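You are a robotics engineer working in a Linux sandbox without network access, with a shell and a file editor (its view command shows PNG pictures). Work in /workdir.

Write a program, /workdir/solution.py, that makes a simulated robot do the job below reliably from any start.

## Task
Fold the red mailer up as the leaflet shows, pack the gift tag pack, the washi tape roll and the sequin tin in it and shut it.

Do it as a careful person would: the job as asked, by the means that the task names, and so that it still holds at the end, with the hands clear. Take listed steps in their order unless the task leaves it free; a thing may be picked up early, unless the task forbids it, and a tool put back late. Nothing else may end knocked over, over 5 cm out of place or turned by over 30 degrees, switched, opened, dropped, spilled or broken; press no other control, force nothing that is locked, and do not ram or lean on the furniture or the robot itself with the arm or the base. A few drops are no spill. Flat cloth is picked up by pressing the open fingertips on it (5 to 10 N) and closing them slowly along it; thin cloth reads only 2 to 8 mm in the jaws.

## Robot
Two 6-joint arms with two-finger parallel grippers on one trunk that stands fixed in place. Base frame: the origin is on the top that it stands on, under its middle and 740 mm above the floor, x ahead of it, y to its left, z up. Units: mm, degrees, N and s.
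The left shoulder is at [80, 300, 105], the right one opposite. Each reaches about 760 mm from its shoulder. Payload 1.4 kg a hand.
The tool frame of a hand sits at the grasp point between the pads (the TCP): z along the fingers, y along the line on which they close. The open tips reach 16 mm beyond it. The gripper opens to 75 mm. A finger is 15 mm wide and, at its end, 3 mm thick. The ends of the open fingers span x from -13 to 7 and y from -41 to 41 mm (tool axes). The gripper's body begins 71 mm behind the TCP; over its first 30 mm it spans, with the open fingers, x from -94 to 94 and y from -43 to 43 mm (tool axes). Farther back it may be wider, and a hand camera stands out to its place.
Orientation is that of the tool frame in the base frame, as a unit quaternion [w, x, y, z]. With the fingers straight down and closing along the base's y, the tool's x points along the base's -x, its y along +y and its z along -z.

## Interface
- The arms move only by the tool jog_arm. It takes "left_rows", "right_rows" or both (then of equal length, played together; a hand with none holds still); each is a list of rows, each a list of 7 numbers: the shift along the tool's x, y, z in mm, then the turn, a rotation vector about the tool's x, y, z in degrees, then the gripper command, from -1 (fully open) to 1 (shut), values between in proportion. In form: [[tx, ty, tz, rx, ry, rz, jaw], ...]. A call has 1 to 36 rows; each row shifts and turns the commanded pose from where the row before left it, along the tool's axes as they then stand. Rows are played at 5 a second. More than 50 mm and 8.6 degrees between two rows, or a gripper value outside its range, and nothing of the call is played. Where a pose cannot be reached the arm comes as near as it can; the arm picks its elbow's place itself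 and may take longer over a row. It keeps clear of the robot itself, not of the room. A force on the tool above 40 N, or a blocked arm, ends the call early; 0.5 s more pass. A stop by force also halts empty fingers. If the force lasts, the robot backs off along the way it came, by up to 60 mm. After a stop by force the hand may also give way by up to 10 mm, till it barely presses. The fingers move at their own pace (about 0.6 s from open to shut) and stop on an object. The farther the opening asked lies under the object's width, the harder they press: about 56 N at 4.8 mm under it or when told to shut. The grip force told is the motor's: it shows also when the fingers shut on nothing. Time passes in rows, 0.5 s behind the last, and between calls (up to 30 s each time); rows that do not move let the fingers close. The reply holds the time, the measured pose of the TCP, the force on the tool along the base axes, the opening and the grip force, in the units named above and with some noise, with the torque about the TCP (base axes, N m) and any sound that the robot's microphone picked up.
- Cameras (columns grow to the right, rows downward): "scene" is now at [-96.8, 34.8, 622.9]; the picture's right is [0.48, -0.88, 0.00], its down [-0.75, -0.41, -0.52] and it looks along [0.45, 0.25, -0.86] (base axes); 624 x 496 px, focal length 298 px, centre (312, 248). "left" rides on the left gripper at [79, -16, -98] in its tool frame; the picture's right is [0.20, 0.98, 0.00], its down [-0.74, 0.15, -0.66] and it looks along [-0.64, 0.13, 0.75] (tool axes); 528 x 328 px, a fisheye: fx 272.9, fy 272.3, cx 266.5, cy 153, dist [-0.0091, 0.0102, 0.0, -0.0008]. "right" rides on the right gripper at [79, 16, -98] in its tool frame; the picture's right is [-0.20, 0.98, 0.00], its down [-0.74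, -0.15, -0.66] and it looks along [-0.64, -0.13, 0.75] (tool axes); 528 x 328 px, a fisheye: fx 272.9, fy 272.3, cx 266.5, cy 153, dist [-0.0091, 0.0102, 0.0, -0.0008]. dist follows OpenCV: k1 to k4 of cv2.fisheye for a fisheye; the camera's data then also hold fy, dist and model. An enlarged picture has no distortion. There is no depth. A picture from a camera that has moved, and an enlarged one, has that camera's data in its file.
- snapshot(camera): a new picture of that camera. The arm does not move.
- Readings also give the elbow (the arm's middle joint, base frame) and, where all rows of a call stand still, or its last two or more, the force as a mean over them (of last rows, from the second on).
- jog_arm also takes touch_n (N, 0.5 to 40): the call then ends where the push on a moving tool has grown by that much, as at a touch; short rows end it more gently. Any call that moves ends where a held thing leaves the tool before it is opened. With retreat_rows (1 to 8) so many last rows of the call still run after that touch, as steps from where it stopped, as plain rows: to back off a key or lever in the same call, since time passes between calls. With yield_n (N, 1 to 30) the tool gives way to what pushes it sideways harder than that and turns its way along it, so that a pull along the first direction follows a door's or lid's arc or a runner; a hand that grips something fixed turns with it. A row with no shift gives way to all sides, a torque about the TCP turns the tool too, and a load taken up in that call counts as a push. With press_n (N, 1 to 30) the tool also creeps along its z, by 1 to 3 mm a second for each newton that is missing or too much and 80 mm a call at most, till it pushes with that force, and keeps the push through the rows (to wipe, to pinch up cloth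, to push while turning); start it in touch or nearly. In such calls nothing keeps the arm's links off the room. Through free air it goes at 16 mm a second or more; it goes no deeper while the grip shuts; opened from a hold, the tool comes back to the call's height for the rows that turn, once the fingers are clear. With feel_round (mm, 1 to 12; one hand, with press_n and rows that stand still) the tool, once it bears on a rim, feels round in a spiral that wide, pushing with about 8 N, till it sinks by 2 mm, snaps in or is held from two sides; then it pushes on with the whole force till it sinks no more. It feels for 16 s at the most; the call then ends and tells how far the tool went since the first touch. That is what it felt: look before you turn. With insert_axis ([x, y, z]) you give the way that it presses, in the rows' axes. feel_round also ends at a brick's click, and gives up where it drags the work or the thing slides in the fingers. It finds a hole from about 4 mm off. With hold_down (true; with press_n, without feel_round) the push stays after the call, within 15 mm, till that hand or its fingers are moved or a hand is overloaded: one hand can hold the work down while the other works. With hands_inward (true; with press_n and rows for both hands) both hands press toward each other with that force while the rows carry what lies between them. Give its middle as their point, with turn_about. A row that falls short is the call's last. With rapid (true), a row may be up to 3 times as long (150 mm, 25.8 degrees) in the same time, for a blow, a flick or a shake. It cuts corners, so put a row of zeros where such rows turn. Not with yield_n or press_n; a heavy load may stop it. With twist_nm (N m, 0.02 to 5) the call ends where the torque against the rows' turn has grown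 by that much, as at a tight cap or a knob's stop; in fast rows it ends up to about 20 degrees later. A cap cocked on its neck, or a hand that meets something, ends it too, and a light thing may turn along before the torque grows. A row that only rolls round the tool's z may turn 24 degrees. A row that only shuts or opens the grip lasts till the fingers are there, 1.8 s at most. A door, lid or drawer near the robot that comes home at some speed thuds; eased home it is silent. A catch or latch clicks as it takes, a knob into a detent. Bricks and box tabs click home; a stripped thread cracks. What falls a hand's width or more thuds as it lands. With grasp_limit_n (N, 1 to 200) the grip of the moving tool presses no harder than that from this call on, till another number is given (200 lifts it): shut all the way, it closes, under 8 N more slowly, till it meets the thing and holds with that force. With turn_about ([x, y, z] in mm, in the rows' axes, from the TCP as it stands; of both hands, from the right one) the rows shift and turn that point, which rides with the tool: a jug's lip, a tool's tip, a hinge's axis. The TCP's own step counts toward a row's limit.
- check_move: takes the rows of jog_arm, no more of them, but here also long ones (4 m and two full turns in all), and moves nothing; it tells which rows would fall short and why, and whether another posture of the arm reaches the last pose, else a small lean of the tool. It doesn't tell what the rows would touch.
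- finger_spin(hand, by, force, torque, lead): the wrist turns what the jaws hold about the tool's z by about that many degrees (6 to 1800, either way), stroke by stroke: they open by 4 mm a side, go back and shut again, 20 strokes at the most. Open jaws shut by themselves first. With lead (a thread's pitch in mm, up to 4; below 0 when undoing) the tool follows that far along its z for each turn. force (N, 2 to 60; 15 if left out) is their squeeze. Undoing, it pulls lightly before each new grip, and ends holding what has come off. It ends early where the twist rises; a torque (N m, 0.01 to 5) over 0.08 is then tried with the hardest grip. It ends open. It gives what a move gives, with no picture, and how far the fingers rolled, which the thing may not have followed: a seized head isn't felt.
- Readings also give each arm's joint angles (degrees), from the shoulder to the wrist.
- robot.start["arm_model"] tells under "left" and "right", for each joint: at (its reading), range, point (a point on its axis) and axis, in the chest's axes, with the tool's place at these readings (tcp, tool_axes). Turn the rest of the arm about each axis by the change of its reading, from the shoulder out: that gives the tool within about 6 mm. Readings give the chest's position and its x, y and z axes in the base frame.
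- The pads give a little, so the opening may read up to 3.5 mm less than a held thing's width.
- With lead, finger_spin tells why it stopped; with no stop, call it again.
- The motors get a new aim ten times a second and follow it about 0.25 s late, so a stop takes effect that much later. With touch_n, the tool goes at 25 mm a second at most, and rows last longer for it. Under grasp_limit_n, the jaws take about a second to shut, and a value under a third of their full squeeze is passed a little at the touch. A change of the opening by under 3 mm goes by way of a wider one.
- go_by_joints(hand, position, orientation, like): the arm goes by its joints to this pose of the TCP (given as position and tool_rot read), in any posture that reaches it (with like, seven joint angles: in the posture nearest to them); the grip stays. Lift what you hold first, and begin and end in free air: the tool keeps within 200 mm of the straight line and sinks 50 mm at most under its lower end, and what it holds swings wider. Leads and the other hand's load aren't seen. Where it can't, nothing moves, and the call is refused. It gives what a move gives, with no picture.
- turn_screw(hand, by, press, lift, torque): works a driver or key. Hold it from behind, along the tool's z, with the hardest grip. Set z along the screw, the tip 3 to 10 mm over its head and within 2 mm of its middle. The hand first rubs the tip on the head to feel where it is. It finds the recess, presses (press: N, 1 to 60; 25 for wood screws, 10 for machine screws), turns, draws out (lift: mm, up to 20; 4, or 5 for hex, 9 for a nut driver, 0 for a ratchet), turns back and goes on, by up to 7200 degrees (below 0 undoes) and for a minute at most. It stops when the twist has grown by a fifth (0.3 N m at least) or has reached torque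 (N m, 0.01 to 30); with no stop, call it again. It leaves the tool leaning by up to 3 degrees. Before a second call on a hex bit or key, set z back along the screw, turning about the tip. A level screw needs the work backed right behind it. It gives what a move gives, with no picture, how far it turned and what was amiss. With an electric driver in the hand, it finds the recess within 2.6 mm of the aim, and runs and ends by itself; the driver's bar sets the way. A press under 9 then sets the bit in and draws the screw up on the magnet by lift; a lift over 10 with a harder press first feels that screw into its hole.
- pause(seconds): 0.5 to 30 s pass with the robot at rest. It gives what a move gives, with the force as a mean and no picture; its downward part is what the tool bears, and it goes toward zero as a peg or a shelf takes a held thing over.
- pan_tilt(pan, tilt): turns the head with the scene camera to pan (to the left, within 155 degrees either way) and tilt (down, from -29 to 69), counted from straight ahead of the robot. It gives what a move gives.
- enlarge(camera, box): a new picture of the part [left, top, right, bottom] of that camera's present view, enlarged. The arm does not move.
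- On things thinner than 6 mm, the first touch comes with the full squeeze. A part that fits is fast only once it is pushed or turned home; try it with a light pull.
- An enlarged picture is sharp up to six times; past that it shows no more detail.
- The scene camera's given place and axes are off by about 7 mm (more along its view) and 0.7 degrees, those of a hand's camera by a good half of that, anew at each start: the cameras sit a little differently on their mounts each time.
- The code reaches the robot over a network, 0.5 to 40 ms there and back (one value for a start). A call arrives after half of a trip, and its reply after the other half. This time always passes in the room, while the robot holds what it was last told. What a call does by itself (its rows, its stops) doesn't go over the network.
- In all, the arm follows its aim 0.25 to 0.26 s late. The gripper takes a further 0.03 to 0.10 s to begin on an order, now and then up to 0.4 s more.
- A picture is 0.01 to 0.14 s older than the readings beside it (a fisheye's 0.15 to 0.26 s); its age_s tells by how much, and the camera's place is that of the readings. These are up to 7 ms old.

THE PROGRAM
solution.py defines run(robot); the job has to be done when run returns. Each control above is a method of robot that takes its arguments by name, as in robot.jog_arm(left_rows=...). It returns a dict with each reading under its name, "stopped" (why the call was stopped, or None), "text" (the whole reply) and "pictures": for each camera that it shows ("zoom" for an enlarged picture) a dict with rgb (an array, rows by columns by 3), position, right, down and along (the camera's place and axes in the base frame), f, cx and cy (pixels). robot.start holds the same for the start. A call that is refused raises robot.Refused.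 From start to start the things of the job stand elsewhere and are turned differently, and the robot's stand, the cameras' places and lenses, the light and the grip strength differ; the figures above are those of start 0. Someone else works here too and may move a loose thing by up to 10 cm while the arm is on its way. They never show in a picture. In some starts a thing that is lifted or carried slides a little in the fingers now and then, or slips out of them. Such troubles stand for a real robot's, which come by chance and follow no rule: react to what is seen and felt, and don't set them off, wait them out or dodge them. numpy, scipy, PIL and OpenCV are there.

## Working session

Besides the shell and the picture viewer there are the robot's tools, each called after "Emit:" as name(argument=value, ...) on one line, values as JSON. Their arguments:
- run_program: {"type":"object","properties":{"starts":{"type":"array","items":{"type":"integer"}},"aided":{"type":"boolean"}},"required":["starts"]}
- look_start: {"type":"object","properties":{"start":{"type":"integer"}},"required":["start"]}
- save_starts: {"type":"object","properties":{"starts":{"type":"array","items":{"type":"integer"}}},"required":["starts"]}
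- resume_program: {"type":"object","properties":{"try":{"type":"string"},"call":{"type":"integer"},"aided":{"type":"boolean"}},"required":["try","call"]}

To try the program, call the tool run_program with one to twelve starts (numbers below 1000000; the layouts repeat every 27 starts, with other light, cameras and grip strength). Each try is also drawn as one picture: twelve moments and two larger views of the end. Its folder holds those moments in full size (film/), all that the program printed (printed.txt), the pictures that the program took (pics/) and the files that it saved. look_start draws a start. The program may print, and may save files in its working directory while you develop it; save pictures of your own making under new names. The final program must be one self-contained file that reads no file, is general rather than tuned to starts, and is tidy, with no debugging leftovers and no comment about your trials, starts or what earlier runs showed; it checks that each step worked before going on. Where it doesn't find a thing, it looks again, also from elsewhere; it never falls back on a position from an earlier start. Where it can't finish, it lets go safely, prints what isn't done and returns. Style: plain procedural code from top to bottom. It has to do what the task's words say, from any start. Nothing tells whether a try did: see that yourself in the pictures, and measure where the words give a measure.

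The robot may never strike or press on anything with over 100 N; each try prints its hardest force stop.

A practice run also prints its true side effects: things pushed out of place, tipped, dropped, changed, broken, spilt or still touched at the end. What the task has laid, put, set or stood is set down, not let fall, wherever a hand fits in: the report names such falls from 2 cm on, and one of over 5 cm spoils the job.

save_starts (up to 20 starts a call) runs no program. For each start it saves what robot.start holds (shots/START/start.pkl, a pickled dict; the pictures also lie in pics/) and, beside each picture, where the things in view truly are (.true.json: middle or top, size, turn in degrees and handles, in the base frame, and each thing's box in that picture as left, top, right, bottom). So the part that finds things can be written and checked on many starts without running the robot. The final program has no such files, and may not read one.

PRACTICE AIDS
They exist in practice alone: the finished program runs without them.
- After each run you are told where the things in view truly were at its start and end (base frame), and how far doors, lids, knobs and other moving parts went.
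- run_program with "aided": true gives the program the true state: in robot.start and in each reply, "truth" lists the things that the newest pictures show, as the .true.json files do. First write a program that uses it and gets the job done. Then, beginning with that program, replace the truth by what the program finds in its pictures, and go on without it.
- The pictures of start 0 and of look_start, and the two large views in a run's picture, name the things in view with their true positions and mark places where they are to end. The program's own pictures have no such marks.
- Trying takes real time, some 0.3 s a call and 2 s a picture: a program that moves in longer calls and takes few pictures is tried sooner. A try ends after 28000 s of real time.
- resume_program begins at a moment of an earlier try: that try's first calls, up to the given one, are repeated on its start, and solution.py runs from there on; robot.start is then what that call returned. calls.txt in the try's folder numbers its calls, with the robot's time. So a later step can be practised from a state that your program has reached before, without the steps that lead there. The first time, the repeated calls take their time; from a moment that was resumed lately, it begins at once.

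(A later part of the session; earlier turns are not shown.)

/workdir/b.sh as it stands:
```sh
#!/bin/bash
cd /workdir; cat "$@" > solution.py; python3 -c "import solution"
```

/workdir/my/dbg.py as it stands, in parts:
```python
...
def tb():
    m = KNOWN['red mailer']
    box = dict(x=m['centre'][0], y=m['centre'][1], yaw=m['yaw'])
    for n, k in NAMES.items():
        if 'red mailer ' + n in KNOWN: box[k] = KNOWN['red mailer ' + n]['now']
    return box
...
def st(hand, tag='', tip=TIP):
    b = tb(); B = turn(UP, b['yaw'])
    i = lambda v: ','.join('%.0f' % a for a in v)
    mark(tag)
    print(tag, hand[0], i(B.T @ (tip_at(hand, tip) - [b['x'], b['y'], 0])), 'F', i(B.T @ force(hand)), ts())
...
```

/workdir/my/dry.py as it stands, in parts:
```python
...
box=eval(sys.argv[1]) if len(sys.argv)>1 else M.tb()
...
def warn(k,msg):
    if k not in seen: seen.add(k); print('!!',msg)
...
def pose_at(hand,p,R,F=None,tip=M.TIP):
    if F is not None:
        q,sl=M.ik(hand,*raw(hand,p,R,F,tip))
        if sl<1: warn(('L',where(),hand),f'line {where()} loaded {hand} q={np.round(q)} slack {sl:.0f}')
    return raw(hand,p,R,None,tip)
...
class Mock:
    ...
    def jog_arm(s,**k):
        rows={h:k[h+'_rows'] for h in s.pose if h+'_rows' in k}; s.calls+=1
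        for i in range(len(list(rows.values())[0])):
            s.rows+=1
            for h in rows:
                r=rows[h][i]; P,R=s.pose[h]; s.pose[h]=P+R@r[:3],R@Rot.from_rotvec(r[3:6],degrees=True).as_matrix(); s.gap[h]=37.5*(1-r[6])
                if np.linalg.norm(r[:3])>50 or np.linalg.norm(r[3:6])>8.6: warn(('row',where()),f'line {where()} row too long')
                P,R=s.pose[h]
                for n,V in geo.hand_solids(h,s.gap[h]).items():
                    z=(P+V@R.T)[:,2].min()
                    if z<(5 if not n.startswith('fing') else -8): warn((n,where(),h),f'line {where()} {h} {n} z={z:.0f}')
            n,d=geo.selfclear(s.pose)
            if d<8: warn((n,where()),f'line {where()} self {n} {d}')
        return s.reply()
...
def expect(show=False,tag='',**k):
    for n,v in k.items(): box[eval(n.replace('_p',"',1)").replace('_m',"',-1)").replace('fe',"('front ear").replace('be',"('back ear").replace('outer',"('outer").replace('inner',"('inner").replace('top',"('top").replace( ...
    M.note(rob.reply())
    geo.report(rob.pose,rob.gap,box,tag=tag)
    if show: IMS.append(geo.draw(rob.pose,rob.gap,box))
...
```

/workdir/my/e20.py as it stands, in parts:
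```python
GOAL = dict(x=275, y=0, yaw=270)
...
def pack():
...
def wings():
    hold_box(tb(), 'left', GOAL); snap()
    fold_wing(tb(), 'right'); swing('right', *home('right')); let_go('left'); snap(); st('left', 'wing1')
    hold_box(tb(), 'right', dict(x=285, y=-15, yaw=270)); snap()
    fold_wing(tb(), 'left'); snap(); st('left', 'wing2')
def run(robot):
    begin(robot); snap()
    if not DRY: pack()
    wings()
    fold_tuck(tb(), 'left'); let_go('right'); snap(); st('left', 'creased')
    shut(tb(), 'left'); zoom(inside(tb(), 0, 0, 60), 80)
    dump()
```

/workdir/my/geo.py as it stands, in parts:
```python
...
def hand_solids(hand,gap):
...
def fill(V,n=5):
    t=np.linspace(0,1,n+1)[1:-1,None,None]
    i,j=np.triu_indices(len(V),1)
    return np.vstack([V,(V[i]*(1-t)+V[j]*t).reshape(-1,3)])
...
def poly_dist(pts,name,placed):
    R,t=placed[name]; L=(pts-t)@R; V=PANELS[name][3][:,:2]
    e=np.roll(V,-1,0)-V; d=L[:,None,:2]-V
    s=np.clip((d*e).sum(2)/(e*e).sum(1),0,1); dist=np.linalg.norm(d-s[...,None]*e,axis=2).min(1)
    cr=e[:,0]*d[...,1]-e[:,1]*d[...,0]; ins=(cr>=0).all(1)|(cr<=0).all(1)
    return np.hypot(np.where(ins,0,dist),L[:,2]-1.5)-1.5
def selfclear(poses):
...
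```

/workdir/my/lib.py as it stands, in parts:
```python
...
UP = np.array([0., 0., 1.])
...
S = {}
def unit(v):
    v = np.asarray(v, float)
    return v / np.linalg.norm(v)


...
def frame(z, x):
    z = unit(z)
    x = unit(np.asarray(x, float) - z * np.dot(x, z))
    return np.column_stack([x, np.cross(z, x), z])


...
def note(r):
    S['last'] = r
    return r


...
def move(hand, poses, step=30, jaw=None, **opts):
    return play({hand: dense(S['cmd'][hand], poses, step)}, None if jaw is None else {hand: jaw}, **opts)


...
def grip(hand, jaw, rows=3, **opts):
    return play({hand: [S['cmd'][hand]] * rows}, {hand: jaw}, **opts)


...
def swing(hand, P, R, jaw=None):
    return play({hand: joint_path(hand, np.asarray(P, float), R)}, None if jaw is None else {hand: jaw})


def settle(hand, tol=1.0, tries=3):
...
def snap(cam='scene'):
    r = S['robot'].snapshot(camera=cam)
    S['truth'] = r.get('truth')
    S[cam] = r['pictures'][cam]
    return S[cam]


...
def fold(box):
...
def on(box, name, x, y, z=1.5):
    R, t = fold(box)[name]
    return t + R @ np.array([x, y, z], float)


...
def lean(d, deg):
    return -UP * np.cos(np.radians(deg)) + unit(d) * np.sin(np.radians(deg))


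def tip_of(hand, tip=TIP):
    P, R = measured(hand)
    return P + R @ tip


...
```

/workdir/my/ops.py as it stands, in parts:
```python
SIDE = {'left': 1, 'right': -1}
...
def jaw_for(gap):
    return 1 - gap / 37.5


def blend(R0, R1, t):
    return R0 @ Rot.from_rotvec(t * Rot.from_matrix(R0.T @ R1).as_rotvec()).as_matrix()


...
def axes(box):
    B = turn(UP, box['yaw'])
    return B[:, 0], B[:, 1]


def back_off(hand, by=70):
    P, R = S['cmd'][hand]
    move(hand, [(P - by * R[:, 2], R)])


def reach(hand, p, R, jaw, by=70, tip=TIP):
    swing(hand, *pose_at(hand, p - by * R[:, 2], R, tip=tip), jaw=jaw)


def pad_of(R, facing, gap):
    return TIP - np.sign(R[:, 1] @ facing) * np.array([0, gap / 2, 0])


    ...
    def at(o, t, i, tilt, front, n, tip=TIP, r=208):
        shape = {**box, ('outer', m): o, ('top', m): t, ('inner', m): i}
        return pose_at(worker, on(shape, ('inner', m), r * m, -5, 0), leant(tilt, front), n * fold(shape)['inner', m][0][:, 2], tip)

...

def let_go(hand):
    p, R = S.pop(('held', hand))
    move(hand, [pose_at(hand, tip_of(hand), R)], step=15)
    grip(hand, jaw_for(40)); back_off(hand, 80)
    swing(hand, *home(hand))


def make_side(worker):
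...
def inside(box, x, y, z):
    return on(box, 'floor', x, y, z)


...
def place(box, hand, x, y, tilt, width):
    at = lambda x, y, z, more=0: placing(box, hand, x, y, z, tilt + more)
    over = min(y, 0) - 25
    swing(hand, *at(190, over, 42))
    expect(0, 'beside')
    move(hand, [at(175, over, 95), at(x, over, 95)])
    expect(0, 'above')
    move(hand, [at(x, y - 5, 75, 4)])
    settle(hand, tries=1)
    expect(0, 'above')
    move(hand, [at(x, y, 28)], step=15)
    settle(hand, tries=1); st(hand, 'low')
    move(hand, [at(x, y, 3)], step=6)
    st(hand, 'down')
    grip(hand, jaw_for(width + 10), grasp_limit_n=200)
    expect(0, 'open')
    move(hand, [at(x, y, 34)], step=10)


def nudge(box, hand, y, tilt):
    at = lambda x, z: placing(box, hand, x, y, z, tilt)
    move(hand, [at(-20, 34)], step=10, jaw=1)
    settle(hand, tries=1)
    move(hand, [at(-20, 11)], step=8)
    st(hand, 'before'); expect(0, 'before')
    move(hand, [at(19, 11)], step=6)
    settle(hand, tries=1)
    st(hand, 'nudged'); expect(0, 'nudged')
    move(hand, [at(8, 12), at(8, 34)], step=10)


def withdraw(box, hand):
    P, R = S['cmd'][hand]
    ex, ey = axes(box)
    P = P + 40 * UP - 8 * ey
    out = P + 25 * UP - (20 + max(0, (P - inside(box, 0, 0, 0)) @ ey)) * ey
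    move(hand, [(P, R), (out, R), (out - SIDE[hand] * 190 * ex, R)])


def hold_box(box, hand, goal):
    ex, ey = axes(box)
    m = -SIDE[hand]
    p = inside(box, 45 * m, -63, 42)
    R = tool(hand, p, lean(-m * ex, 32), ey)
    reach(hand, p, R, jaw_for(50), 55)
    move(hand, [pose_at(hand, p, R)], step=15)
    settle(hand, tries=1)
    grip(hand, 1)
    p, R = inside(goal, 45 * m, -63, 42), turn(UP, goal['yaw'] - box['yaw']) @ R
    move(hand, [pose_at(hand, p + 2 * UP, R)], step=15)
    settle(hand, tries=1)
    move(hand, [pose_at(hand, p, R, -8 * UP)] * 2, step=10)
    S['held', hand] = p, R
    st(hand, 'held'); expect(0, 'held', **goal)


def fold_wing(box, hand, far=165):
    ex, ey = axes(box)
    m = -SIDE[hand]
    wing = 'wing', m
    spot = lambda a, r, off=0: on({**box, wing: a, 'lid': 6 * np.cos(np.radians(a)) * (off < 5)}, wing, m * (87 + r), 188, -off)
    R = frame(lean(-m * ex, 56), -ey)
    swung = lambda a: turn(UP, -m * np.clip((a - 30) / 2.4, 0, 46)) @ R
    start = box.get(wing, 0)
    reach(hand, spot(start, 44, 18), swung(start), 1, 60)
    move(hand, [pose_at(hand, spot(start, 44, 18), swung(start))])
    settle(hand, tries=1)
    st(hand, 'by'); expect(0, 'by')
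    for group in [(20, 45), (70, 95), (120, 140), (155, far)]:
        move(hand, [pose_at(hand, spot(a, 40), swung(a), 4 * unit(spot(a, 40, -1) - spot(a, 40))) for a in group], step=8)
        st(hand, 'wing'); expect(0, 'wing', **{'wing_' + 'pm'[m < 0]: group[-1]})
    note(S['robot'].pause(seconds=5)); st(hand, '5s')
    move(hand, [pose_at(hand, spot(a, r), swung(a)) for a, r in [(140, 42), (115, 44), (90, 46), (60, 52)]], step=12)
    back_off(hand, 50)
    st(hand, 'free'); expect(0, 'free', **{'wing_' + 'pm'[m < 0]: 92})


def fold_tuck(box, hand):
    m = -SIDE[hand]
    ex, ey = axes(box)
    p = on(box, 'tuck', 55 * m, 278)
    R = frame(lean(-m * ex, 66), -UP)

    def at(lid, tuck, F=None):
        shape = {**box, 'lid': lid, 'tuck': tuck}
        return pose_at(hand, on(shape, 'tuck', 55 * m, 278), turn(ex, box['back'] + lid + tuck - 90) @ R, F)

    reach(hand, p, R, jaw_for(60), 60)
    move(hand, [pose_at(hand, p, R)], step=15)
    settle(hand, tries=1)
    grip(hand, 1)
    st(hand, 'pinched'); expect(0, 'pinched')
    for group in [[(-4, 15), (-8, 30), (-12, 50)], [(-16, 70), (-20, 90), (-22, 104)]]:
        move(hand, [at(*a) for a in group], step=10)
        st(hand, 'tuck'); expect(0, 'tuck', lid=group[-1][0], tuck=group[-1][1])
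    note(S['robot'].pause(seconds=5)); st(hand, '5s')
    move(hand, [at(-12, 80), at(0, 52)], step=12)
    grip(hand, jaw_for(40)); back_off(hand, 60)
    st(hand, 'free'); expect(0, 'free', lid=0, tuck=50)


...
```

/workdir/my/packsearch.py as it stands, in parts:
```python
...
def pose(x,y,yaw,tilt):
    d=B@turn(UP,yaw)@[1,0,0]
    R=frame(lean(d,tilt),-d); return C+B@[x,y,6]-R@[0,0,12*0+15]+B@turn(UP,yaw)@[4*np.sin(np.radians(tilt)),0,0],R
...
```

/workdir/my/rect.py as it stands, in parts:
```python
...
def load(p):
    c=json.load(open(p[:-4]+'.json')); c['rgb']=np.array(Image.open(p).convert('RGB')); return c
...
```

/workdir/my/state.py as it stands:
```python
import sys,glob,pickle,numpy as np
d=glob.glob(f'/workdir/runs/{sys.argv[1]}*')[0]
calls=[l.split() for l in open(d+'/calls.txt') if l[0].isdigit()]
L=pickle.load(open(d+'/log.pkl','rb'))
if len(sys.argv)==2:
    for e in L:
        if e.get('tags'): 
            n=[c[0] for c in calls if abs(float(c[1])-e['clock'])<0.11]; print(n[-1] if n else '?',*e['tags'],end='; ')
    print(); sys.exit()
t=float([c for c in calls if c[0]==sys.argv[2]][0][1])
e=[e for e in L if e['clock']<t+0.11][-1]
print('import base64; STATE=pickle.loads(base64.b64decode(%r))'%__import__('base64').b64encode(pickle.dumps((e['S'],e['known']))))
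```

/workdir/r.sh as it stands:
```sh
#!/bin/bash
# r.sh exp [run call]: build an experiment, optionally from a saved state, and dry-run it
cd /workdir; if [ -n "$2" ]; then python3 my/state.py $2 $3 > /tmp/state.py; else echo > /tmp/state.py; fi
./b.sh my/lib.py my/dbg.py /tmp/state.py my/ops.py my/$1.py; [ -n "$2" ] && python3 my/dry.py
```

Emit:
resume_program(try="058_start0", call=272, aided=true)

```text
start 0: the program ran to its end; ended at 586 s after 98 calls; force stops 0; side effects: parcel tags was dropped, not set down; gift tag pack was let fall 9 cm into its place; picture: runs/060_start0/film.png
truly, at the start (base frame, mm): red mailer middle [210.0, 154.0, 2.0], turned 111.0 degrees; gift tag pack middle [198.0, 640.0, 14.0], turned 37.0 degrees; red mailer inside top [206.0, 153.0, 3.0], turned 111.0 degrees; washi tape roll middle [248.0, 565.0, 14.0], turned 34.0 degrees; sequin tin middle [299.0, 491.0, 14.0], turned 34.0 degrees; red mailer right front ear middle [252.0, 302.0, 2.0], turned to -0.0 degrees (shut 90.0, open 0.0); red mailer front wall middle [297.0, 188.0, 2.0], turned to 0.0 degrees (shut 90.0, open 0.0); red mailer left front ear middle [340.0, 73.0, 2.0], turned to -0.0 degrees (shut 90.0, open 0.0); red mailer right outer wall middle [163.0, 276.0, 2.0], turned to 0.0 degrees (shut 90.0, open 0.0); red mailer right wall top middle [150.0, 310.0, 2.0], turned to 0.0 degrees (shut 90.0, open 0.0); red mailer right inner wall middle [137.0, 343.0, 2.0], turned to 0.0 degrees (shut 90.0, open 0.0); red mailer left inner wall middle [282.0, -35.0, 2.0], turned to 0.0 degrees (shut 90.0, open 0.0); red mailer left outer wall middle [257.0, 32.0, 2.0], turned to 0.0 degrees (shut 90.0, open 0.0); small kit board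 middle [248.0, 565.0, 3.0], turned 34.0 degrees; red mailer left wall top middle [269.0, -2.0, 2.0], turned to 0.0 degrees (shut 90.0, open 0.0); red mailer right back ear middle [79.0, 235.0, 2.0], turned to 0.0 degrees (shut 90.0, open 0.0)
truly, at the end (base frame, mm): red mailer middle [227.0, 139.0, 2.0], turned -111.0 degrees; gift tag pack middle [256.0, 260.0, 8.0], turned -21.0 degrees; red mailer inside top [231.0, 137.0, 3.0], turned -111.0 degrees; washi tape roll middle [243.0, 111.0, 11.0], turned -47.0 degrees; sequin tin middle [185.0, 119.0, 11.0], turned -27.0 degrees; red mailer left lid wing middle [317.0, 223.0, 127.0], turned to -0.2 degrees (shut 90.0, open 0.0); red mailer left wall top middle [261.0, 228.0, 67.0], turned to 81.6 degrees (shut 90.0, open 0.0); red mailer right back ear middle [224.0, 38.0, 32.0], turned to 89.6 degrees (shut 90.0, open 0.0); red mailer right outer wall middle [192.0, 46.0, 34.0], turned to 89.6 degrees (shut 90.0, open 0.0); red mailer left outer wall middle [262.0, 231.0, 34.0], turned to 89.6 degrees (shut 90.0, open 0.0); red mailer right inner wall middle [195.0, 53.0, 35.0], turned to 94.7 degrees (shut 90.0, open 0.0); red mailer right wall top middle [193.0, 49.0, 67.0], turned to 84.6 degrees (shut 90.0, open 0.0); red mailer left inner wall middle [259.0, 224.0, 36.0], turned to 97.7 degrees (shut 90.0, open 0.0); red mailer right lid wing middle [228.0, 23.0, 126.0], turned to 30.6 degrees (shut 90.0, open 0.0); red mailer left front ear middle [229.0, 240.0, 33.0], turned to 89.6 degrees (shut 90.0, open 0.0); red mailer right front ear middle [161.0, 62.0, 33.0], turned to 89.5 degrees (shut 90.0, open 0.0)
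truly, parts that move: red mailer right front ear turns from 90 (shut) to 0 (open) degrees: -0 at the start, -0 to 89.6 on the way, 89.5 at the end; red mailer front wall turns from 90 (shut) to 0 (open) degrees: 0 at the start, 0 to 90.1 on the way, 89.7 at the end; red mailer left front ear turns from 90 (shut) to 0 (open) degrees: -0 at the start, -0 to 89.6 on the way, 89.6 at the end; red mailer right outer wall turns from 90 (shut) to 0 (open) degrees: 0 at the start, 0 to 89.7 on the way, 89.6 at the end; red mailer right wall top turns from 90 (shut) to 0 (open) degrees: 0 at the start, 0 to 84.6 on the way, 84.6 at the end; red mailer right inner wall turns from 90 (shut) to 0 (open) degrees: 0 at the start, 0 to 98.8 on the way, 94.7 at the end; red mailer left inner wall turns from 90 (shut) to 0 (open) degrees: 0 at the start, 0 to 97.7 on the way, 97.7 at the end; red mailer left outer wall turns from 90 (shut) to 0 (open) degrees: 0 at the start, 0 to 89.6 on the way, 89.6 at the end
down [198.9 644.5  13.3] [-0.2  0.   3.6]
gripped [197.4 640.6  13.6] 49.1 16.6
low l -21,-3,27 F 1,-1,0 (282,-3,-88) L2 T-1 w+1 w--0
down l -19,-2,11 F -1,-1,8 (282,-3,-88) L2 T-1 w+1 w--0
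before l 23,-3,23 F 0,-1,6 (282,-3,-88) L2 T-1 w+1 w--0
nudged l 2,-0,24 F 5,-0,8 (284,4,-88) L2 T-1 w+1 w--0
   gift tag pack [-204.4  -23.4   99. ] 1.0 4
down [251.5 570.5  12. ] [-0.5 -0.9  4.9]
gripped [249.5 570.1  12.3] 44.9 16.0
low l 13,25,25 F 0,-1,1 (273,4,-89) L2 T-1 w+1 w--0
down l 15,28,11 F -1,-1,4 (273,4,-89) L2 T-1 w+1 w--0
   washi tape roll [14.4 22.8 11. ] -25.0 0
down [301.1 494.5   9.6] [ 0.9 -2.1  7.9]
gripped [300.8 495.6   9.7] 48.5 16.5
low l 29,-26,26 F 1,-0,1 (273,5,-89) L2 T-1 w+1 w--0
down l 30,-26,9 F 1,-1,8 (273,5,-89) L2 T-1 w+1 w--0
   sequin tin [ 29.5 -30.5  11. ] -4.0 0
packed l -294,25,115 F 1,-1,0 (273,5,-89) L2 T-1 w+1 w--0
   gift tag pack [-206.4  -22.4    8. ] 2.0 0
   washi tape roll [14.4 22.8 11. ] -25.0 0
   sequin tin [ 29.5 -30.5  11. ] -4.0 0
held l -46,-62,38 F -1,-0,6 (274,1,-90) L2 T-1 w+1 w--0
by r 132,78,129 F 2,2,1 (274,1,-90) L2 T-1 w+1 w--0
wing r 114,32,134 F 4,5,2 (274,0,-90) L2 T-1 w+33 w--0
wing r 89,43,146 F 6,5,2 (273,1,-90) L17 T-5 w+27 w--0
wing r 84,56,145 F 9,2,2 (276,7,-87) L13 T-3 w+54 w--0
wing r 80,69,142 F 7,-1,-0 (278,10,-86) L12 T-3 w+56 w--0
5s r 80,69,142 F 6,-0,-0 (278,10,-86) L12 T-3 w+56 w--0
free r 150,21,151 F -1,1,-1 (264,0,-94) L12 T-3 w+30 w--0
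wing1 l -294,15,118 F 1,-1,-1 (267,2,-92) L5 T-3 w+30 w--0
held r 215,61,23 F -1,-0,1 (227,139,-111) L6 T-3 w+31 w--0
UNREACH left 11 12 (array([ 14.7,  46.2,  50.3, 124.3, -42.3,  52.1]), np.float64(-36.30757577233375))
STOP None [('left hand out of reach, approached as far as the arm can', 'row 5 (row 5: joint 4 at its end (1 is at the shoulder); short by 4.0 mm and 2.0 degrees)')]
 l -162,23,141 F 1,-2,-1 (227,139,-111) L6 T-3 w+31 w--0
 r 215,61,23 F -1,0,0 (227,139,-111) L6 T-3 w+31 w--0
```

```bash
cd /workdir && python3 my/state.py 060 && python3 - <<'E'
s=open('my/dry.py').read()
s=s.replace("""            n,d=geo.selfclear(s.pose)""","""            f=sys._getframe(); names=[]
            while f: names.append(f.f_code.co_name); f=f.f_back
            if {'swing','go_home','withdraw'}&set(names):
                pl=geo.fold(box)
                for h in rows:
                    P,R=s.pose[h]; pts=P+np.vstack([geo.fill(V,4) for V in geo.hand_solids(h,s.gap[h]).values()])@R.T
                    d,n=min((geo.poly_dist(pts,n,pl).min(),str(n)) for n in geo.PANELS)
                    if d<12: warn(('sw',s.calls,h,n),f'{names[2:6]} {h} sweeps {n} {d:.0f} row {i}')
            n,d=geo.selfclear(s.pose)""")
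open('my/dry.py','w').write(s)
s=open('my/ops.py').read()
a=s.index('def fold_wing(box'); b=s.index('def fold_tuck(box')
s=s[:a]+'''def fold_wing(box, hand, gap=20):
    ex, ey = axes(box)
    m = -SIDE[hand]
    wing = 'wing', m
    R = frame(lean(-m * ex, 70), -UP)
    spot = lambda a, r, off=0: on({**box, wing: a, 'lid': 6 * np.cos(np.radians(a)) * (off < 5)}, wing, m * (87 + r), 174, -off)
    pad = pad_of(R, ey, 56)
    start = box.get(wing, 0)
    swing(hand, *pose_at(hand, spot(start, 36, 20) + 70 * m * ex, R, None, pad), jaw=jaw_for(56))
    move(hand, [pose_at(hand, spot(start, 36, 20), R, None, pad)])
    settle(hand, tries=1)
    st(hand, 'by', pad); expect(0, 'by')
    for group in [(5, 25), (45, 65), (80, 95)]:
        move(hand, [pose_at(hand, spot(a, 38, 2), R, 2.5 * unit(spot(a, 40, -1) - spot(a, 40)), pad) for a in group], step=7)
        st(hand, 'wing', pad); expect(0, 'wing', **{'wing_' + 'pm'[m < 0]: group[-1]})
    move(hand, [pose_at(hand, inside(box, m * x, 14, 118), R, -4 * m * ex, pad) for x in (70, 38)], step=7)
    st(hand, 'over', pad); expect(0, 'over', **{'wing_' + 'pm'[m < 0]: 130})
    move(hand, [pose_at(hand, inside(box, m * 38, 54, 118), R)], step=6, jaw=jaw_for(30))
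    r = grip(hand, jaw_for(gap))
    st(hand, 'squeezed'); print(r[hand + '_width'], r[hand + '_finger_force']); expect(0, 'squeezed', **{'wing_' + 'pm'[m < 0]: 162})
    note(S['robot'].pause(seconds=3)); st(hand, '3s')
    move(hand, [pose_at(hand, inside(box, m * 45, 38, 118), R)], step=6, jaw=jaw_for(66))
    st(hand, 'opened')
    move(hand, [pose_at(hand, inside(box, m * 150, 38, 125), R)], step=12)
    st(hand, 'free'); expect(0, 'free', **{'wing_' + 'pm'[m < 0]: 92})


'''+s[b:]
s=s.replace("""    reach(hand, p, R, jaw_for(50), 55)
    move(hand, [pose_at(hand, p, R)], step=15)""","""    swing(hand, *pose_at(hand, inside(box, 220 * m, -85, 105), R), jaw=jaw_for(50))
    move(hand, [pose_at(hand, inside(box, 80 * m, -68, 100), R)])
    move(hand, [pose_at(hand, p, R)], step=15)""")
s=s.replace("""def let_go(hand):
    p, R = S.pop(('held', hand))
    move(hand, [pose_at(hand, tip_of(hand), R)], step=15)
    grip(hand, jaw_for(40)); back_off(hand, 80)
""","""def let_go(hand):
    p, R = S.pop(('held', hand))
    move(hand, [pose_at(hand, tip_of(hand), R)], step=15)
    grip(hand, jaw_for(40))
    p = p * [1, 1, 0] + 105 * UP
    move(hand, [pose_at(hand, p + [0, 40 * SIDE[hand], 0], R), pose_at(hand, p + [-20, 170 * SIDE[hand], 0], R)])
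""")
s=s.replace("move(hand, [at(x, y, 34)], step=10)","move(hand, [at(x, y, 30), at(x, y - 3, 52)], step=10)")
s=s.replace("""    move(hand, [at(-20, 34)], step=10, jaw=1)
    settle(hand, tries=1)
    move(hand, [at(-20, 11)], step=8)""","""    move(hand, [at(-20, 50)], step=10, jaw=1)
    settle(hand, tries=1)
    move(hand, [at(-20, 15)], step=8)""").replace("move(hand, [at(19, 11)], step=6)","move(hand, [at(19, 15)], step=6)").replace("[at(8, 12), at(8, 34)]","[at(8, 16), at(8, 52)]").replace("P = P + 40 * UP - 8 * ey","P = P + 25 * UP - 8 * ey")
open('my/ops.py','w').write(s)
E
./r.sh e20 058 272 | sed 's/  */ /g; s/q=\[[^]]*\]//g' | cut -c1-220 | head -32
```

```text
286 low; 287 down; 292 before; 294 nudged; 310 low; 311 down; 328 low; 329 down; 336 packed; 344 held; 347 by; 348 wing; 349 wing; 350 wing; 351 wing; 352 5s; 354 free; 360 wing1; 368 held; 
held | l  sl=43 | fing+1/front -1, fing-1/front -1 | r  sl=23 | | self r.cam-upper 74
by | l  sl=43 | fing+1/front -1, fing-1/front -1 | r  sl=18 | | self l.cam-upper 114
wing | l  sl=43 | fing+1/front -1, fing-1/front -1 | r  sl=18 | fing+1/wing+1 -1 | self l.cam-upper 114
wing | l  sl=43 | fing+1/front -1, fing-1/front -1 | r  sl=20 | fing+1/wing+1 -1 | self l.cam-upper 114
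wing | l  sl=43 | fing+1/front -1, fing-1/front -1 | r  sl=21 | fing+1/wing+1 -0 | self l.body-r.fing 105
over | l  sl=43 | fing+1/front -1, fing-1/front -1 | r  sl=28 | fing+1/wing+1 -1, fing-1/lid 10, fing-1/wing+1 11, rack/tuck 6, body/tuck 9 | self l.body-r.fing 67
20.0 0
squeezed | l  sl=43 | fing+1/front -1, fing-1/front -1 | r  sl=27 | fing+1/lid 9, fing+1/tuck 7, fing+1/wing+1 -1, fing-1/lid 4, fing-1/tuck 8, fing-1/wing+1 5, rack/tuck 5, body/tuck 9 | self l.body-r.fing 77
free | l  sl=43 | fing+1/front -1, fing-1/front -1 | r  sl=18 | | self l.cam-upper 114
held | l  sl=23 | | r  sl=42 | fing+1/front -1, fing-1/front -1 | self l.cam-upper 74
by | l  sl=19 | | r  sl=42 | fing+1/front -1, fing-1/front -1 | self r.cam-upper 112
wing | l  sl=19 | fing-1/wing-1 -1 | r  sl=42 | fing+1/front -1, fing-1/front -1 | self r.cam-upper 112
wing | l  sl=21 | fing-1/wing-1 -1 | r  sl=42 | fing+1/front -1, fing-1/front -1 | self r.cam-upper 112
wing | l  sl=23 | fing-1/wing-1 -0 | r  sl=42 | fing+1/front -1, fing-1/front -1 | self l.fing-r.body 105
over | l  sl=29 | fing+1/lid 10, fing+1/wing-1 11, fing-1/wing-1 -1, rack/tuck 6, body/tuck 9 | r  sl=42 | fing+1/front -1, fing-1/front -1 | self l.fing-r.body 67
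20.0 0
squeezed | l  sl=28 | fing+1/lid 4, fing+1/tuck 8, fing+1/wing-1 5, fing-1/lid 9, fing-1/tuck 7, fing-1/wing-1 -1, rack/tuck 5, body/tuck 9 | r  sl=42 | fing+1/front -1, fing-1/front -1 | self l.fing-r.body 77
free | l  sl=18 | | r  sl=42 | fing+1/front -1, fing-1/front -1 | self r.cam-upper 112
pinched | l  sl=30 | fing+1/tuck -1, fing-1/tuck -1 | r  sl=42 | fing+1/front -1, fing-1/front -1 | self l.fing-r.body 94
tuck | l  sl=44 | fing+1/tuck -1, fing-1/tuck -1 | r  sl=42 | fing+1/front -1, fing-1/front -1 | self l.fing-r.body 98
tuck | l  sl=16 | fing+1/tuck -1, fing+1/wing-1 9, fing-1/tuck -1, fing-1/wing-1 -1 | r  sl=42 | fing+1/front -1, fing-1/front -1 | self l.body-r.body 52
free | l  sl=32 | | r  sl=42 | fing+1/front -1, fing-1/front -1 | self l.fing-r.body 110
over | l  sl=20 | fing+1/tuck 11, fing-1/tuck 9 | r  sl=23 | | self r.cam-upper 74
lower | l  sl=34 | fing+1/tuck -1, fing-1/tuck -1 | r  sl=23 | | self r.cam-upper 74
lower | l  sl=53 | fing+1/tuck -1, fing-1/tuck -1 | r  sl=23 | | self r.cam-upper 74
on lid | l  sl=53 | fing+1/tuck -1, fing-1/tuck -1 | r  sl=18 | fing+1/lid -1, fing-1/lid -1 | self l.fing-r.fing 54
fold | l  sl=42 | fing+1/tuck -1, fing-1/tuck -1 | r  sl=18 | fing+1/lid -1, fing-1/lid -1 | self l.fing-r.fing 49
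fold | l  sl=43 | fing+1/tuck -1, fing-1/tuck -1 | r  sl=18 | fing+1/lid -1, fing-1/lid -1 | self l.fing-r.fing 41
fold | l  sl=42 | fing+1/tuck -1, fing-1/tuck -1 | r  sl=18 | fing+1/lid -1, fing-1/lid -1 | self l.fing-r.fing 31
enter | l  sl=39 | fing+1/tuck -1, fing-1/tuck -1 | r  sl=22 | fing+1/lid -1, fing-1/lid -1 | self l.fing-r.fing 30
enter | l  sl=38 | fing+1/tuck -1, fing-1/tuck -1 | r  sl=24 | fing+1/lid -1, fing-1/lid -1 | self l.fing-r.fing 29
enter | l  sl=37 | fing+1/lid 10, fing+1/tuck -1, fing-1/front 10, fing-1/tuck -1 | r  sl=25 | fing+1/lid -1, fing-1/lid -1 | self l.fing-r.fing 29
```

```bash
cd /workdir && sed -i 's/R = frame(lean(-m \* ex, 70), -UP)/R = frame(lean(-m * ex, 76), -UP)/; s/for x in (70, 38)/for x in (70, 42)/; s/inside(box, m \* 38, 54, 118)/inside(box, m * 42, 54, 118)/' my/ops.py && ./r.sh e20 058 272 | sed 's/  */ /g; s/q=\[[^]]*\]//g' | cut -c1-220 | grep '!!\|UNRE\|calls\|^by\|^over'
```

```text
UNREACH right 24 25 (array([ -10.3, 25.6, 97.4, 92.7, 72.7, -126.9]), np.float64(-8.931533156439315))
by | l  sl=43 | fing+1/front -1, fing-1/front -1 | r  sl=12 | | self l.cam-upper 114
over | l  sl=43 | fing+1/front -1, fing-1/front -1 | r  sl=22 | fing+1/wing+1 -1, fing-1/lid 10, fing-1/wing+1 11 | self l.body-r.fing 69
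UNREACH left 22 23 (array([ 7.4, 25. , 96.9, 85.4, -74.2, 118.2]), np.float64(-0.22166333081204925))
by | l  sl=13 | | r  sl=42 | fing+1/front -1, fing-1/front -1 | self r.cam-upper 112
over | l  sl=24 | fing+1/lid 10, fing+1/wing-1 11, fing-1/wing-1 -1 | r  sl=42 | fing+1/front -1, fing-1/front -1 | self l.fing-r.body 69
over | l  sl=20 | fing+1/tuck 11, fing-1/tuck 9 | r  sl=23 | | self r.cam-upper 74
calls 67 rows 420
```

Emit:
resume_program(try="058_start0", call=272, aided=true)

```text
start 0: the program ran to its end; ended at 549 s after 75 calls; force stops 0; side effects: parcel front is still touched; picture: runs/061_start0/film.png
truly, at the start (base frame, mm): red mailer middle [210.0, 154.0, 2.0], turned 111.0 degrees; gift tag pack middle [198.0, 640.0, 14.0], turned 37.0 degrees; red mailer inside top [206.0, 153.0, 3.0], turned 111.0 degrees; washi tape roll middle [248.0, 565.0, 14.0], turned 34.0 degrees; sequin tin middle [299.0, 491.0, 14.0], turned 34.0 degrees; red mailer right front ear middle [252.0, 302.0, 2.0], turned to -0.0 degrees (shut 90.0, open 0.0); red mailer front wall middle [297.0, 188.0, 2.0], turned to 0.0 degrees (shut 90.0, open 0.0); red mailer left front ear middle [340.0, 73.0, 2.0], turned to -0.0 degrees (shut 90.0, open 0.0); red mailer right outer wall middle [163.0, 276.0, 2.0], turned to 0.0 degrees (shut 90.0, open 0.0); red mailer right wall top middle [150.0, 310.0, 2.0], turned to 0.0 degrees (shut 90.0, open 0.0); red mailer right inner wall middle [137.0, 343.0, 2.0], turned to 0.0 degrees (shut 90.0, open 0.0); red mailer left inner wall middle [282.0, -35.0, 2.0], turned to 0.0 degrees (shut 90.0, open 0.0); red mailer left outer wall middle [257.0, 32.0, 2.0], turned to 0.0 degrees (shut 90.0,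 open 0.0); small kit board middle [248.0, 565.0, 3.0], turned 34.0 degrees; red mailer left wall top middle [269.0, -2.0, 2.0], turned to 0.0 degrees (shut 90.0, open 0.0); red mailer right back ear middle [79.0, 235.0, 2.0], turned to 0.0 degrees (shut 90.0, open 0.0)
truly, at the end (base frame, mm): red mailer middle [271.0, 3.0, 2.0], turned -91.0 degrees; gift tag pack middle [271.0, 54.0, 11.0], turned -6.0 degrees; red mailer inside top [275.0, 3.0, 3.0], turned -91.0 degrees; washi tape roll middle [297.0, -11.0, 11.0], turned -25.0 degrees; sequin tin middle [242.0, -26.0, 11.0], turned -6.0 degrees; red mailer left front ear middle [237.0, 98.0, 33.0], turned to 89.5 degrees (shut 90.0, open 0.0); red mailer front wall middle [209.0, 4.0, 34.0], turned to 89.2 degrees (shut 90.0, open 0.0); red mailer left inner wall middle [272.0, 94.0, 36.0], turned to 97.7 degrees (shut 90.0, open 0.0); red mailer left wall top middle [272.0, 98.0, 67.0], turned to 81.6 degrees (shut 90.0, open 0.0); red mailer left outer wall middle [272.0, 101.0, 34.0], turned to 89.6 degrees (shut 90.0, open 0.0); red mailer right lid wing middle [327.0, -109.0, 127.0], turned to 1.0 degrees (shut 90.0, open 0.0); red mailer back wall middle [332.0, 2.0, 34.0], turned to 90.7 degrees (shut 90.0, open 0.0); red mailer right wall top middle [270.0, -92.0, 67.0], turned to 80.5 degrees (shut 90.0, open 0.0); red mailer right back ear middle [304.0, -92.0, 33.0], turned to 89.6 degrees (shut 90.0, open 0.0); red mailer lid middle [328.0, 2.0, 126.0], turned to 2.2 degrees (shut 90.0, open 0.0); red mailer left lid wing middle [330.0, 114.0, 127.0], turned to -0.2 degrees (shut 90.0, open 0.0)
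truly, parts that move: red mailer right front ear turns from 90 (shut) to 0 (open) degrees: -0 at the start, -0 to 89.6 on the way, 89.6 at the end; red mailer front wall turns from 90 (shut) to 0 (open) degrees: 0 at the start, 0 to 89.2 on the way, 89.2 at the end; red mailer left front ear turns from 90 (shut) to 0 (open) degrees: -0 at the start, -0 to 89.6 on the way, 89.5 at the end; red mailer right outer wall turns from 90 (shut) to 0 (open) degrees: 0 at the start, 0 to 89.6 on the way, 89.6 at the end; red mailer right wall top turns from 90 (shut) to 0 (open) degrees: 0 at the start, 0 to 80.5 on the way, 80.5 at the end; red mailer right inner wall turns from 90 (shut) to 0 (open) degrees: 0 at the start, 0 to 98.8 on the way, 98.8 at the end; red mailer left inner wall turns from 90 (shut) to 0 (open) degrees: 0 at the start, 0 to 97.7 on the way, 97.7 at the end; red mailer left outer wall turns from 90 (shut) to 0 (open) degrees: 0 at the start, 0 to 89.6 on the way, 89.6 at the end
down [198.8 644.8  13.2] [ 0.1 -0.2  3.8]
gripped [197.6 642.7  13.4] 49.0 16.5
low l -21,-4,27 F 1,-1,0 (282,-3,-88) L2 T-1 w+1 w--0
down l -18,-2,10 F -1,-1,7 (282,-3,-88) L2 T-1 w+1 w--0
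before l 23,-3,20 F 0,1,1 (282,-3,-88) L2 T-1 w+1 w--0
nudged l -20,-4,15 F 1,2,-1 (282,-3,-88) L2 T-1 w+1 w--0
   gift tag pack [-48.    0.7  11. ] -4.0 0
down [251.6 571.7  12.1] [-1.2 -1.5  3.9]
gripped [249.  568.6  12.3] 44.9 16.1
low l 12,24,26 F -1,-1,1 (282,-3,-88) L2 T-1 w+1 w--0
down l 16,28,11 F 1,-2,7 (282,-3,-88) L2 T-1 w+1 w--0
   washi tape roll [13.9 26.5 11. ] -23.0 0
down [299.9 494.8   9.6] [ 0.  -1.9  8.1]
gripped [299.3 495.5   9.8] 48.5 16.5
low l 30,-26,26 F 3,1,1 (282,-3,-88) L2 T-1 w+1 w--0
down l 30,-26,9 F -0,-1,6 (282,-3,-88) L2 T-1 w+1 w--0
   sequin tin [ 30.  -29.1  11. ] -4.0 0
packed l -302,18,114 F 1,-2,-1 (282,-3,-88) L2 T-1 w+1 w--0
   gift tag pack [-51.   -0.2  11. ] -3.0 0
   washi tape roll [13.9 26.5 11. ] -23.0 0
   sequin tin [ 30.  -29.1  11. ] -4.0 0
held l -47,-62,39 F 1,0,7 (271,3,-90) L2 T-1 w+1 w--0
UNREACH right 24 25 (array([  -9.9,   24.4,   98.9,   91.2,   72.9, -125.8]), np.float64(-7.824126010294094))
STOP None [('right hand out of reach, approached as far as the arm can', 'row 21 (row 21: joint 4 at its end (1 is at the shoulder); short by 4.0 mm and 2.0 degrees)')]
 l -46,-63,39 F 3,1,8 (271,3,-91) L2 T-1 w+1 w--0
 r 205,72,112 F -1,-0,-2 (271,3,-91) L2 T-1 w+1 w--0
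```

```bash
cd /workdir && python3 my/state.py 061 && python3 - <<'E'
s=open('my/ops.py').read()
s=s.replace("""    swing(hand, *pose_at(hand, spot(start, 36, 20) + 70 * m * ex, R, None, pad), jaw=jaw_for(56))
    move(hand, [pose_at(hand, spot(start, 36, 20), R, None, pad)])""","""    steep = frame(lean(0.15 * ey - m * ex, 64), -UP)
    swing(hand, *pose_at(hand, spot(start, 36, 20) + 55 * m * ex, steep, None, pad), jaw=jaw_for(56))
    move(hand, [pose_at(hand, spot(start, 36, 20), blend(steep, R, 0.7), None, pad)])""")
open('my/ops.py','w').write(s)
s=open('my/e20.py').read()
s=s.replace("    if not DRY: pack()\n","").replace("    hold_box(tb(), 'left', GOAL); snap()\n","")
open('my/e21.py','w').write(s)
E
N=$(python3 my/state.py 061 | tr ';' '\n' | grep held | awk '{print $1}'); echo $N; ./r.sh e21 061 $N | sed 's/  */ /g; s/q=\[[^]]*\]//g' | cut -c1-220 | grep '!!\|UNRE\|calls\|^by\|^over'
```

```text
286 low; 287 down; 292 before; 294 nudged; 310 low; 311 down; 328 low; 329 down; 336 packed; 345 held; 
345
by | l  sl=43 | fing+1/front 2, fing-1/front -1 | r  sl=17 | | self l.cam-upper 114
over | l  sl=43 | fing+1/front 2, fing-1/front -1 | r  sl=23 | fing+1/wing+1 -0, fing-1/lid 10, fing-1/wing+1 11 | self l.body-r.fing 65
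by | l  sl=17 | | r  sl=42 | fing+1/front -1, fing-1/front -1 | self r.cam-upper 112
over | l  sl=24 | fing+1/lid 10, fing+1/wing-1 11, fing-1/wing-1 -0 | r  sl=42 | fing+1/front -1, fing-1/front -1 | self l.fing-r.body 69
over | l  sl=20 | fing+1/tuck 11, fing-1/tuck 9 | r  sl=23 | | self r.cam-upper 74
calls 61 rows 370
```

Emit:
resume_program(try="061_start0", call=345, aided=true)

```text
start 0: the program ran to its end; ended at 655 s after 64 calls; force stops 0; side effects: parcel right dust is still touched; picture: runs/062_start0/film.png
truly, at the start (base frame, mm): red mailer middle [210.0, 154.0, 2.0], turned 111.0 degrees; gift tag pack middle [198.0, 640.0, 14.0], turned 37.0 degrees; red mailer inside top [206.0, 153.0, 3.0], turned 111.0 degrees; washi tape roll middle [248.0, 565.0, 14.0], turned 34.0 degrees; sequin tin middle [299.0, 491.0, 14.0], turned 34.0 degrees; red mailer right front ear middle [252.0, 302.0, 2.0], turned to -0.0 degrees (shut 90.0, open 0.0); red mailer front wall middle [297.0, 188.0, 2.0], turned to 0.0 degrees (shut 90.0, open 0.0); red mailer left front ear middle [340.0, 73.0, 2.0], turned to -0.0 degrees (shut 90.0, open 0.0); red mailer right outer wall middle [163.0, 276.0, 2.0], turned to 0.0 degrees (shut 90.0, open 0.0); red mailer right wall top middle [150.0, 310.0, 2.0], turned to 0.0 degrees (shut 90.0, open 0.0); red mailer right inner wall middle [137.0, 343.0, 2.0], turned to 0.0 degrees (shut 90.0, open 0.0); red mailer left inner wall middle [282.0, -35.0, 2.0], turned to 0.0 degrees (shut 90.0, open 0.0); red mailer left outer wall middle [257.0, 32.0, 2.0], turned to 0.0 degrees (shut 90.0, open 0.0); small kit board middle [248.0, 565.0, 3.0], turned 34.0 degrees; red mailer left wall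 top middle [269.0, -2.0, 2.0], turned to 0.0 degrees (shut 90.0, open 0.0); red mailer right back ear middle [79.0, 235.0, 2.0], turned to 0.0 degrees (shut 90.0, open 0.0)
truly, at the end (base frame, mm): red mailer middle [298.0, 9.0, 2.0], turned -83.0 degrees; gift tag pack middle [293.0, 61.0, 11.0], turned 3.0 degrees; red mailer inside top [302.0, 9.0, 3.0], turned -83.0 degrees; washi tape roll middle [328.0, -2.0, 11.0], turned -16.0 degrees; sequin tin middle [275.0, -26.0, 11.0], turned 2.0 degrees; red mailer right lid wing middle [375.0, -93.0, 127.0], turned to 14.9 degrees (shut 90.0, open 0.0); red mailer right wall top middle [310.0, -86.0, 67.0], turned to 80.8 degrees (shut 90.0, open 0.0); red mailer front wall middle [235.0, 1.0, 34.0], turned to 85.2 degrees (shut 90.0, open 0.0); red mailer tuck flap middle [348.0, 15.0, 204.0], turned to 53.2 degrees (shut 90.0, open 0.0); red mailer right back ear middle [347.0, -81.0, 35.0], turned to 89.5 degrees (shut 90.0, open 0.0); red mailer right outer wall middle [310.0, -89.0, 34.0], turned to 89.6 degrees (shut 90.0, open 0.0); red mailer lid middle [368.0, 17.0, 126.0], turned to 3.7 degrees (shut 90.0, open 0.0); red mailer right inner wall middle [309.0, -82.0, 36.0], turned to 98.5 degrees (shut 90.0, open 0.0); red mailer left wall top middle [287.0, 103.0, 67.0], turned to 88.1 degrees (shut 90.0, open 0.0); red mailer left front ear middle [251.0, 99.0, 35.0], turned to 89.5 degrees (shut 90.0, open 0.0); red mailer left lid wing middle [336.0, 113.0, 128.0], turned to 60.0 degrees (shut 90.0, open 0.0)
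truly, parts that move: red mailer right front ear turns from 90 (shut) to 0 (open) degrees: -0 at the start, -0 to 89.6 on the way, 89.5 at the end; red mailer front wall turns from 90 (shut) to 0 (open) degrees: 0 at the start, 0 to 91 on the way, 85.2 at the end; red mailer left front ear turns from 90 (shut) to 0 (open) degrees: -0 at the start, -0 to 89.6 on the way, 89.5 at the end; red mailer right outer wall turns from 90 (shut) to 0 (open) degrees: 0 at the start, 0 to 89.7 on the way, 89.6 at the end; red mailer right wall top turns from 90 (shut) to 0 (open) degrees: 0 at the start, 0 to 80.8 on the way, 80.8 at the end; red mailer right inner wall turns from 90 (shut) to 0 (open) degrees: 0 at the start, 0 to 98.8 on the way, 98.5 at the end; red mailer left inner wall turns from 90 (shut) to 0 (open) degrees: 0 at the start, 0 to 97.7 on the way, 91.3 at the end; red mailer left outer wall turns from 90 (shut) to 0 (open) degrees: 0 at the start, 0 to 89.6 on the way, 89.5 at the end
by r 122,83,115 F 1,-0,1 (271,3,-91) L2 T-1 w+1 w--0
wing r 120,48,107 F 1,3,1 (270,3,-91) L2 T-1 w+14 w--0
wing r 108,37,108 F 4,2,-0 (270,3,-91) L2 T-1 w+34 w--0
wing r 93,46,113 F 5,5,0 (269,6,-90) L15 T-1 w+19 w--0
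over r 55,52,125 F 11,4,2 (266,9,-90) L16 T-1 w+28 w--0
squeezed r 48,71,124 F 2,1,1 (266,9,-90) L12 T-1 w+21 w--0
20.0 0.0
3s r 48,71,123 F 2,1,2 (266,9,-90) L12 T-1 w+21 w--0
opened r 48,87,128 F 3,9,3 (259,7,-93) L17 T-1 w+24 w--0
free r 142,69,120 F -2,-1,-1 (253,2,-96) L17 T-1 w+17 w--0
wing1 l -294,16,119 F 0,-1,-1 (258,7,-92) L4 T-1 w+14 w--0
held r 45,-69,40 F -2,0,9 (290,-16,-87) L3 T-3 w+14 w--0
by l -123,81,114 F -1,0,1 (290,-16,-87) L3 T-3 w+14 w--0
wing l -121,44,105 F -1,4,-0 (289,-15,-87) L3 T-3 w+14 w-16
wing l -105,27,105 F -4,3,-0 (288,-15,-87 t1 z2) L3 T-3 w+14 w-57
wing l -86,25,108 F -4,3,-0 (289,-15,-87) L5 T-3 w+14 w-94
over l -38,6,121 F -2,-1,1 (289,-16,-87) L-1 T-3 w+14 w-102
squeezed l -37,39,120 F 6,-3,1 (297,-15,-91) L-1 T-3 w+14 w-107
51.5 51.1
3s l -37,40,120 F 5,-3,1 (297,-15,-91) L-1 T-3 w+14 w-107
opened l -42,29,114 F 3,3,-1 (296,-14,-90) L5 T-3 w+14 w-62
free l -146,22,118 F 2,-2,-0 (295,-14,-89) L5 T-3 w+14 w-62
wing2 l -146,22,118 F 2,-2,-0 (295,-14,-89) L5 T-3 w+14 w-62
pinched l -56,48,214 F -2,2,-0 (295,-14,-89) L6 T-7 w+14 w-62
tuck l -56,59,209 F -1,-0,4 (295,-14,-89) L-4 T42 w+14 w-62
tuck l -57,64,188 F -2,-3,5 (300,-16,-90) L-4 T93 w+14 w-62
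5s l -58,64,188 F -2,-3,4 (300,-17,-90) L-4 T93 w+14 w-62
free l -109,12,217 F 1,1,0 (298,-15,-89) L5 T47 w+14 w-62
creased l -109,12,218 F 1,-0,1 (300,-15,-88) L5 T47 w+14 w-62
over l -0,48,230 F 1,1,1 (300,-15,-88) L5 T47 w+14 w-62
lower l -3,14,196 F 3,2,4 (300,-15,-88) L20 T64 w+14 w-61
lower l -6,-50,139 F 2,-0,1 (300,-15,-88) L2 T53 w+14 w-60
UNREACH right 13 14 (array([ 21.6,  31.8,  65.3,  93.2,  44.1, -74.6]), np.float64(-5.204639505269213))
STOP None [('right hand out of reach, approached as far as the arm can', 'row 12 (row 12: joint 4 at its end (1 is at the shoulder); short by 9.0 mm and 3.0 degrees)')]
 l 14,-51,139 F 2,1,1 (298,9,-83) L4 T53 w+15 w-60
 r 149,38,135 F 2,-1,2 (298,9,-83) L4 T53 w+15 w-60
```

```bash
cd /workdir && python3 my/state.py 062; python3 - <<'E'
import pickle,numpy as np,json
from PIL import Image
ims=[]
for s in (0,1,2,4,5,9,13,15,20):
    st=pickle.load(open(f'shots/{s}/start.pkl','rb'))
    ims.append(st['pictures']['left']['rgb'])
print({k:(v if k!='rgb' else v.shape) for k,v in st['pictures']['left'].items()})
print({k:(v if k!='rgb' else v.shape) for k,v in st['pictures']['scene'].items()})
print(st['arm_model']['left'])
Image.fromarray(np.vstack([np.hstack(ims[i:i+3]) for i in (0,3,6)])).save('my/o.png')
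E
```

```text
349 by; 350 wing; 351 wing; 352 wing; 353 over; 355 squeezed; 356 3s; 357 opened; 358 free; 364 wing1; 373 held; 376 by; 377 wing; 378 wing; 379 wing; 380 over; 382 squeezed; 383 3s; 384 opened; 386 free wing2; 390 pinched; 391 tuck; 392 tuck; 393 5s; 396 free; 401 creased; 404 over; 405 lower; 407 lower; 
{'position': array([319.9, 279.1, 212.2]), 'right': array([-0.2054,  0.9787, -0.0047]), 'down': array([0.7484, 0.16  , 0.6437]), 'along': array([ 0.6307,  0.1287, -0.7653]), 'f': 272.9, 'cx': 266.5, 'cy': 153.0, 'fy': 272.3, 'dist': array([-0.0091,  0.0102,  0.    , -0.0008]), 'model': 'fisheye', 'age_s': 0.192, 'rgb': (328, 528, 3)}
{'position': array([-115.3,   50.2,  618.2]), 'right': array([ 0.7474, -0.6644,  0.    ]), 'down': array([-0.5904, -0.6642, -0.4585]), 'along': array([ 0.3047,  0.3427, -0.8887]), 'f': 250.8, 'cx': 312.0, 'cy': 248.0, 'age_s': 0.112, 'rgb': (496, 624, 3)}
{'at': [0.58, 25.29, 0.0, 76.58, 79.05, 89.52, 0.62], 'range': [[-148.0, 173.0], [-88.0, 118.0], [0.0, 0.0], [2.0, 175.0], [-88.0, 88.0], [2.0, 178.0], [-118.0, 118.0]], 'point': [[60.0, 300.0, -40.9], [80.0, 299.8, 0.0], [80.0, 299.8, 0.0], [192.8, 298.6, 238.7], [444.9, 296.1, 247.0], [483.2, 295.7, 172.4], [443.1, 295.8, 137.7]], 'axis': [[0.0, 0.0, -1.0], [0.0101, 1.0, 0.0], [0.0, 0.0, 0.0], [0.0101, 1.0, 0.0], [0.0101, 1.0, 0.0], [0.9998, -0.0101, -0.0161], [0.0162, 0.0081, 0.9998]], 'slides': [False, False, False, False, False, False, False], 'tcp': [397.0, 294.7, 7.5], 'tool_axes': [[-0.9999, -0.0008, 0.0162], [-0.0009, 1.0, -0.0081], [-0.0162, -0.0081, -0.9998]]}
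```

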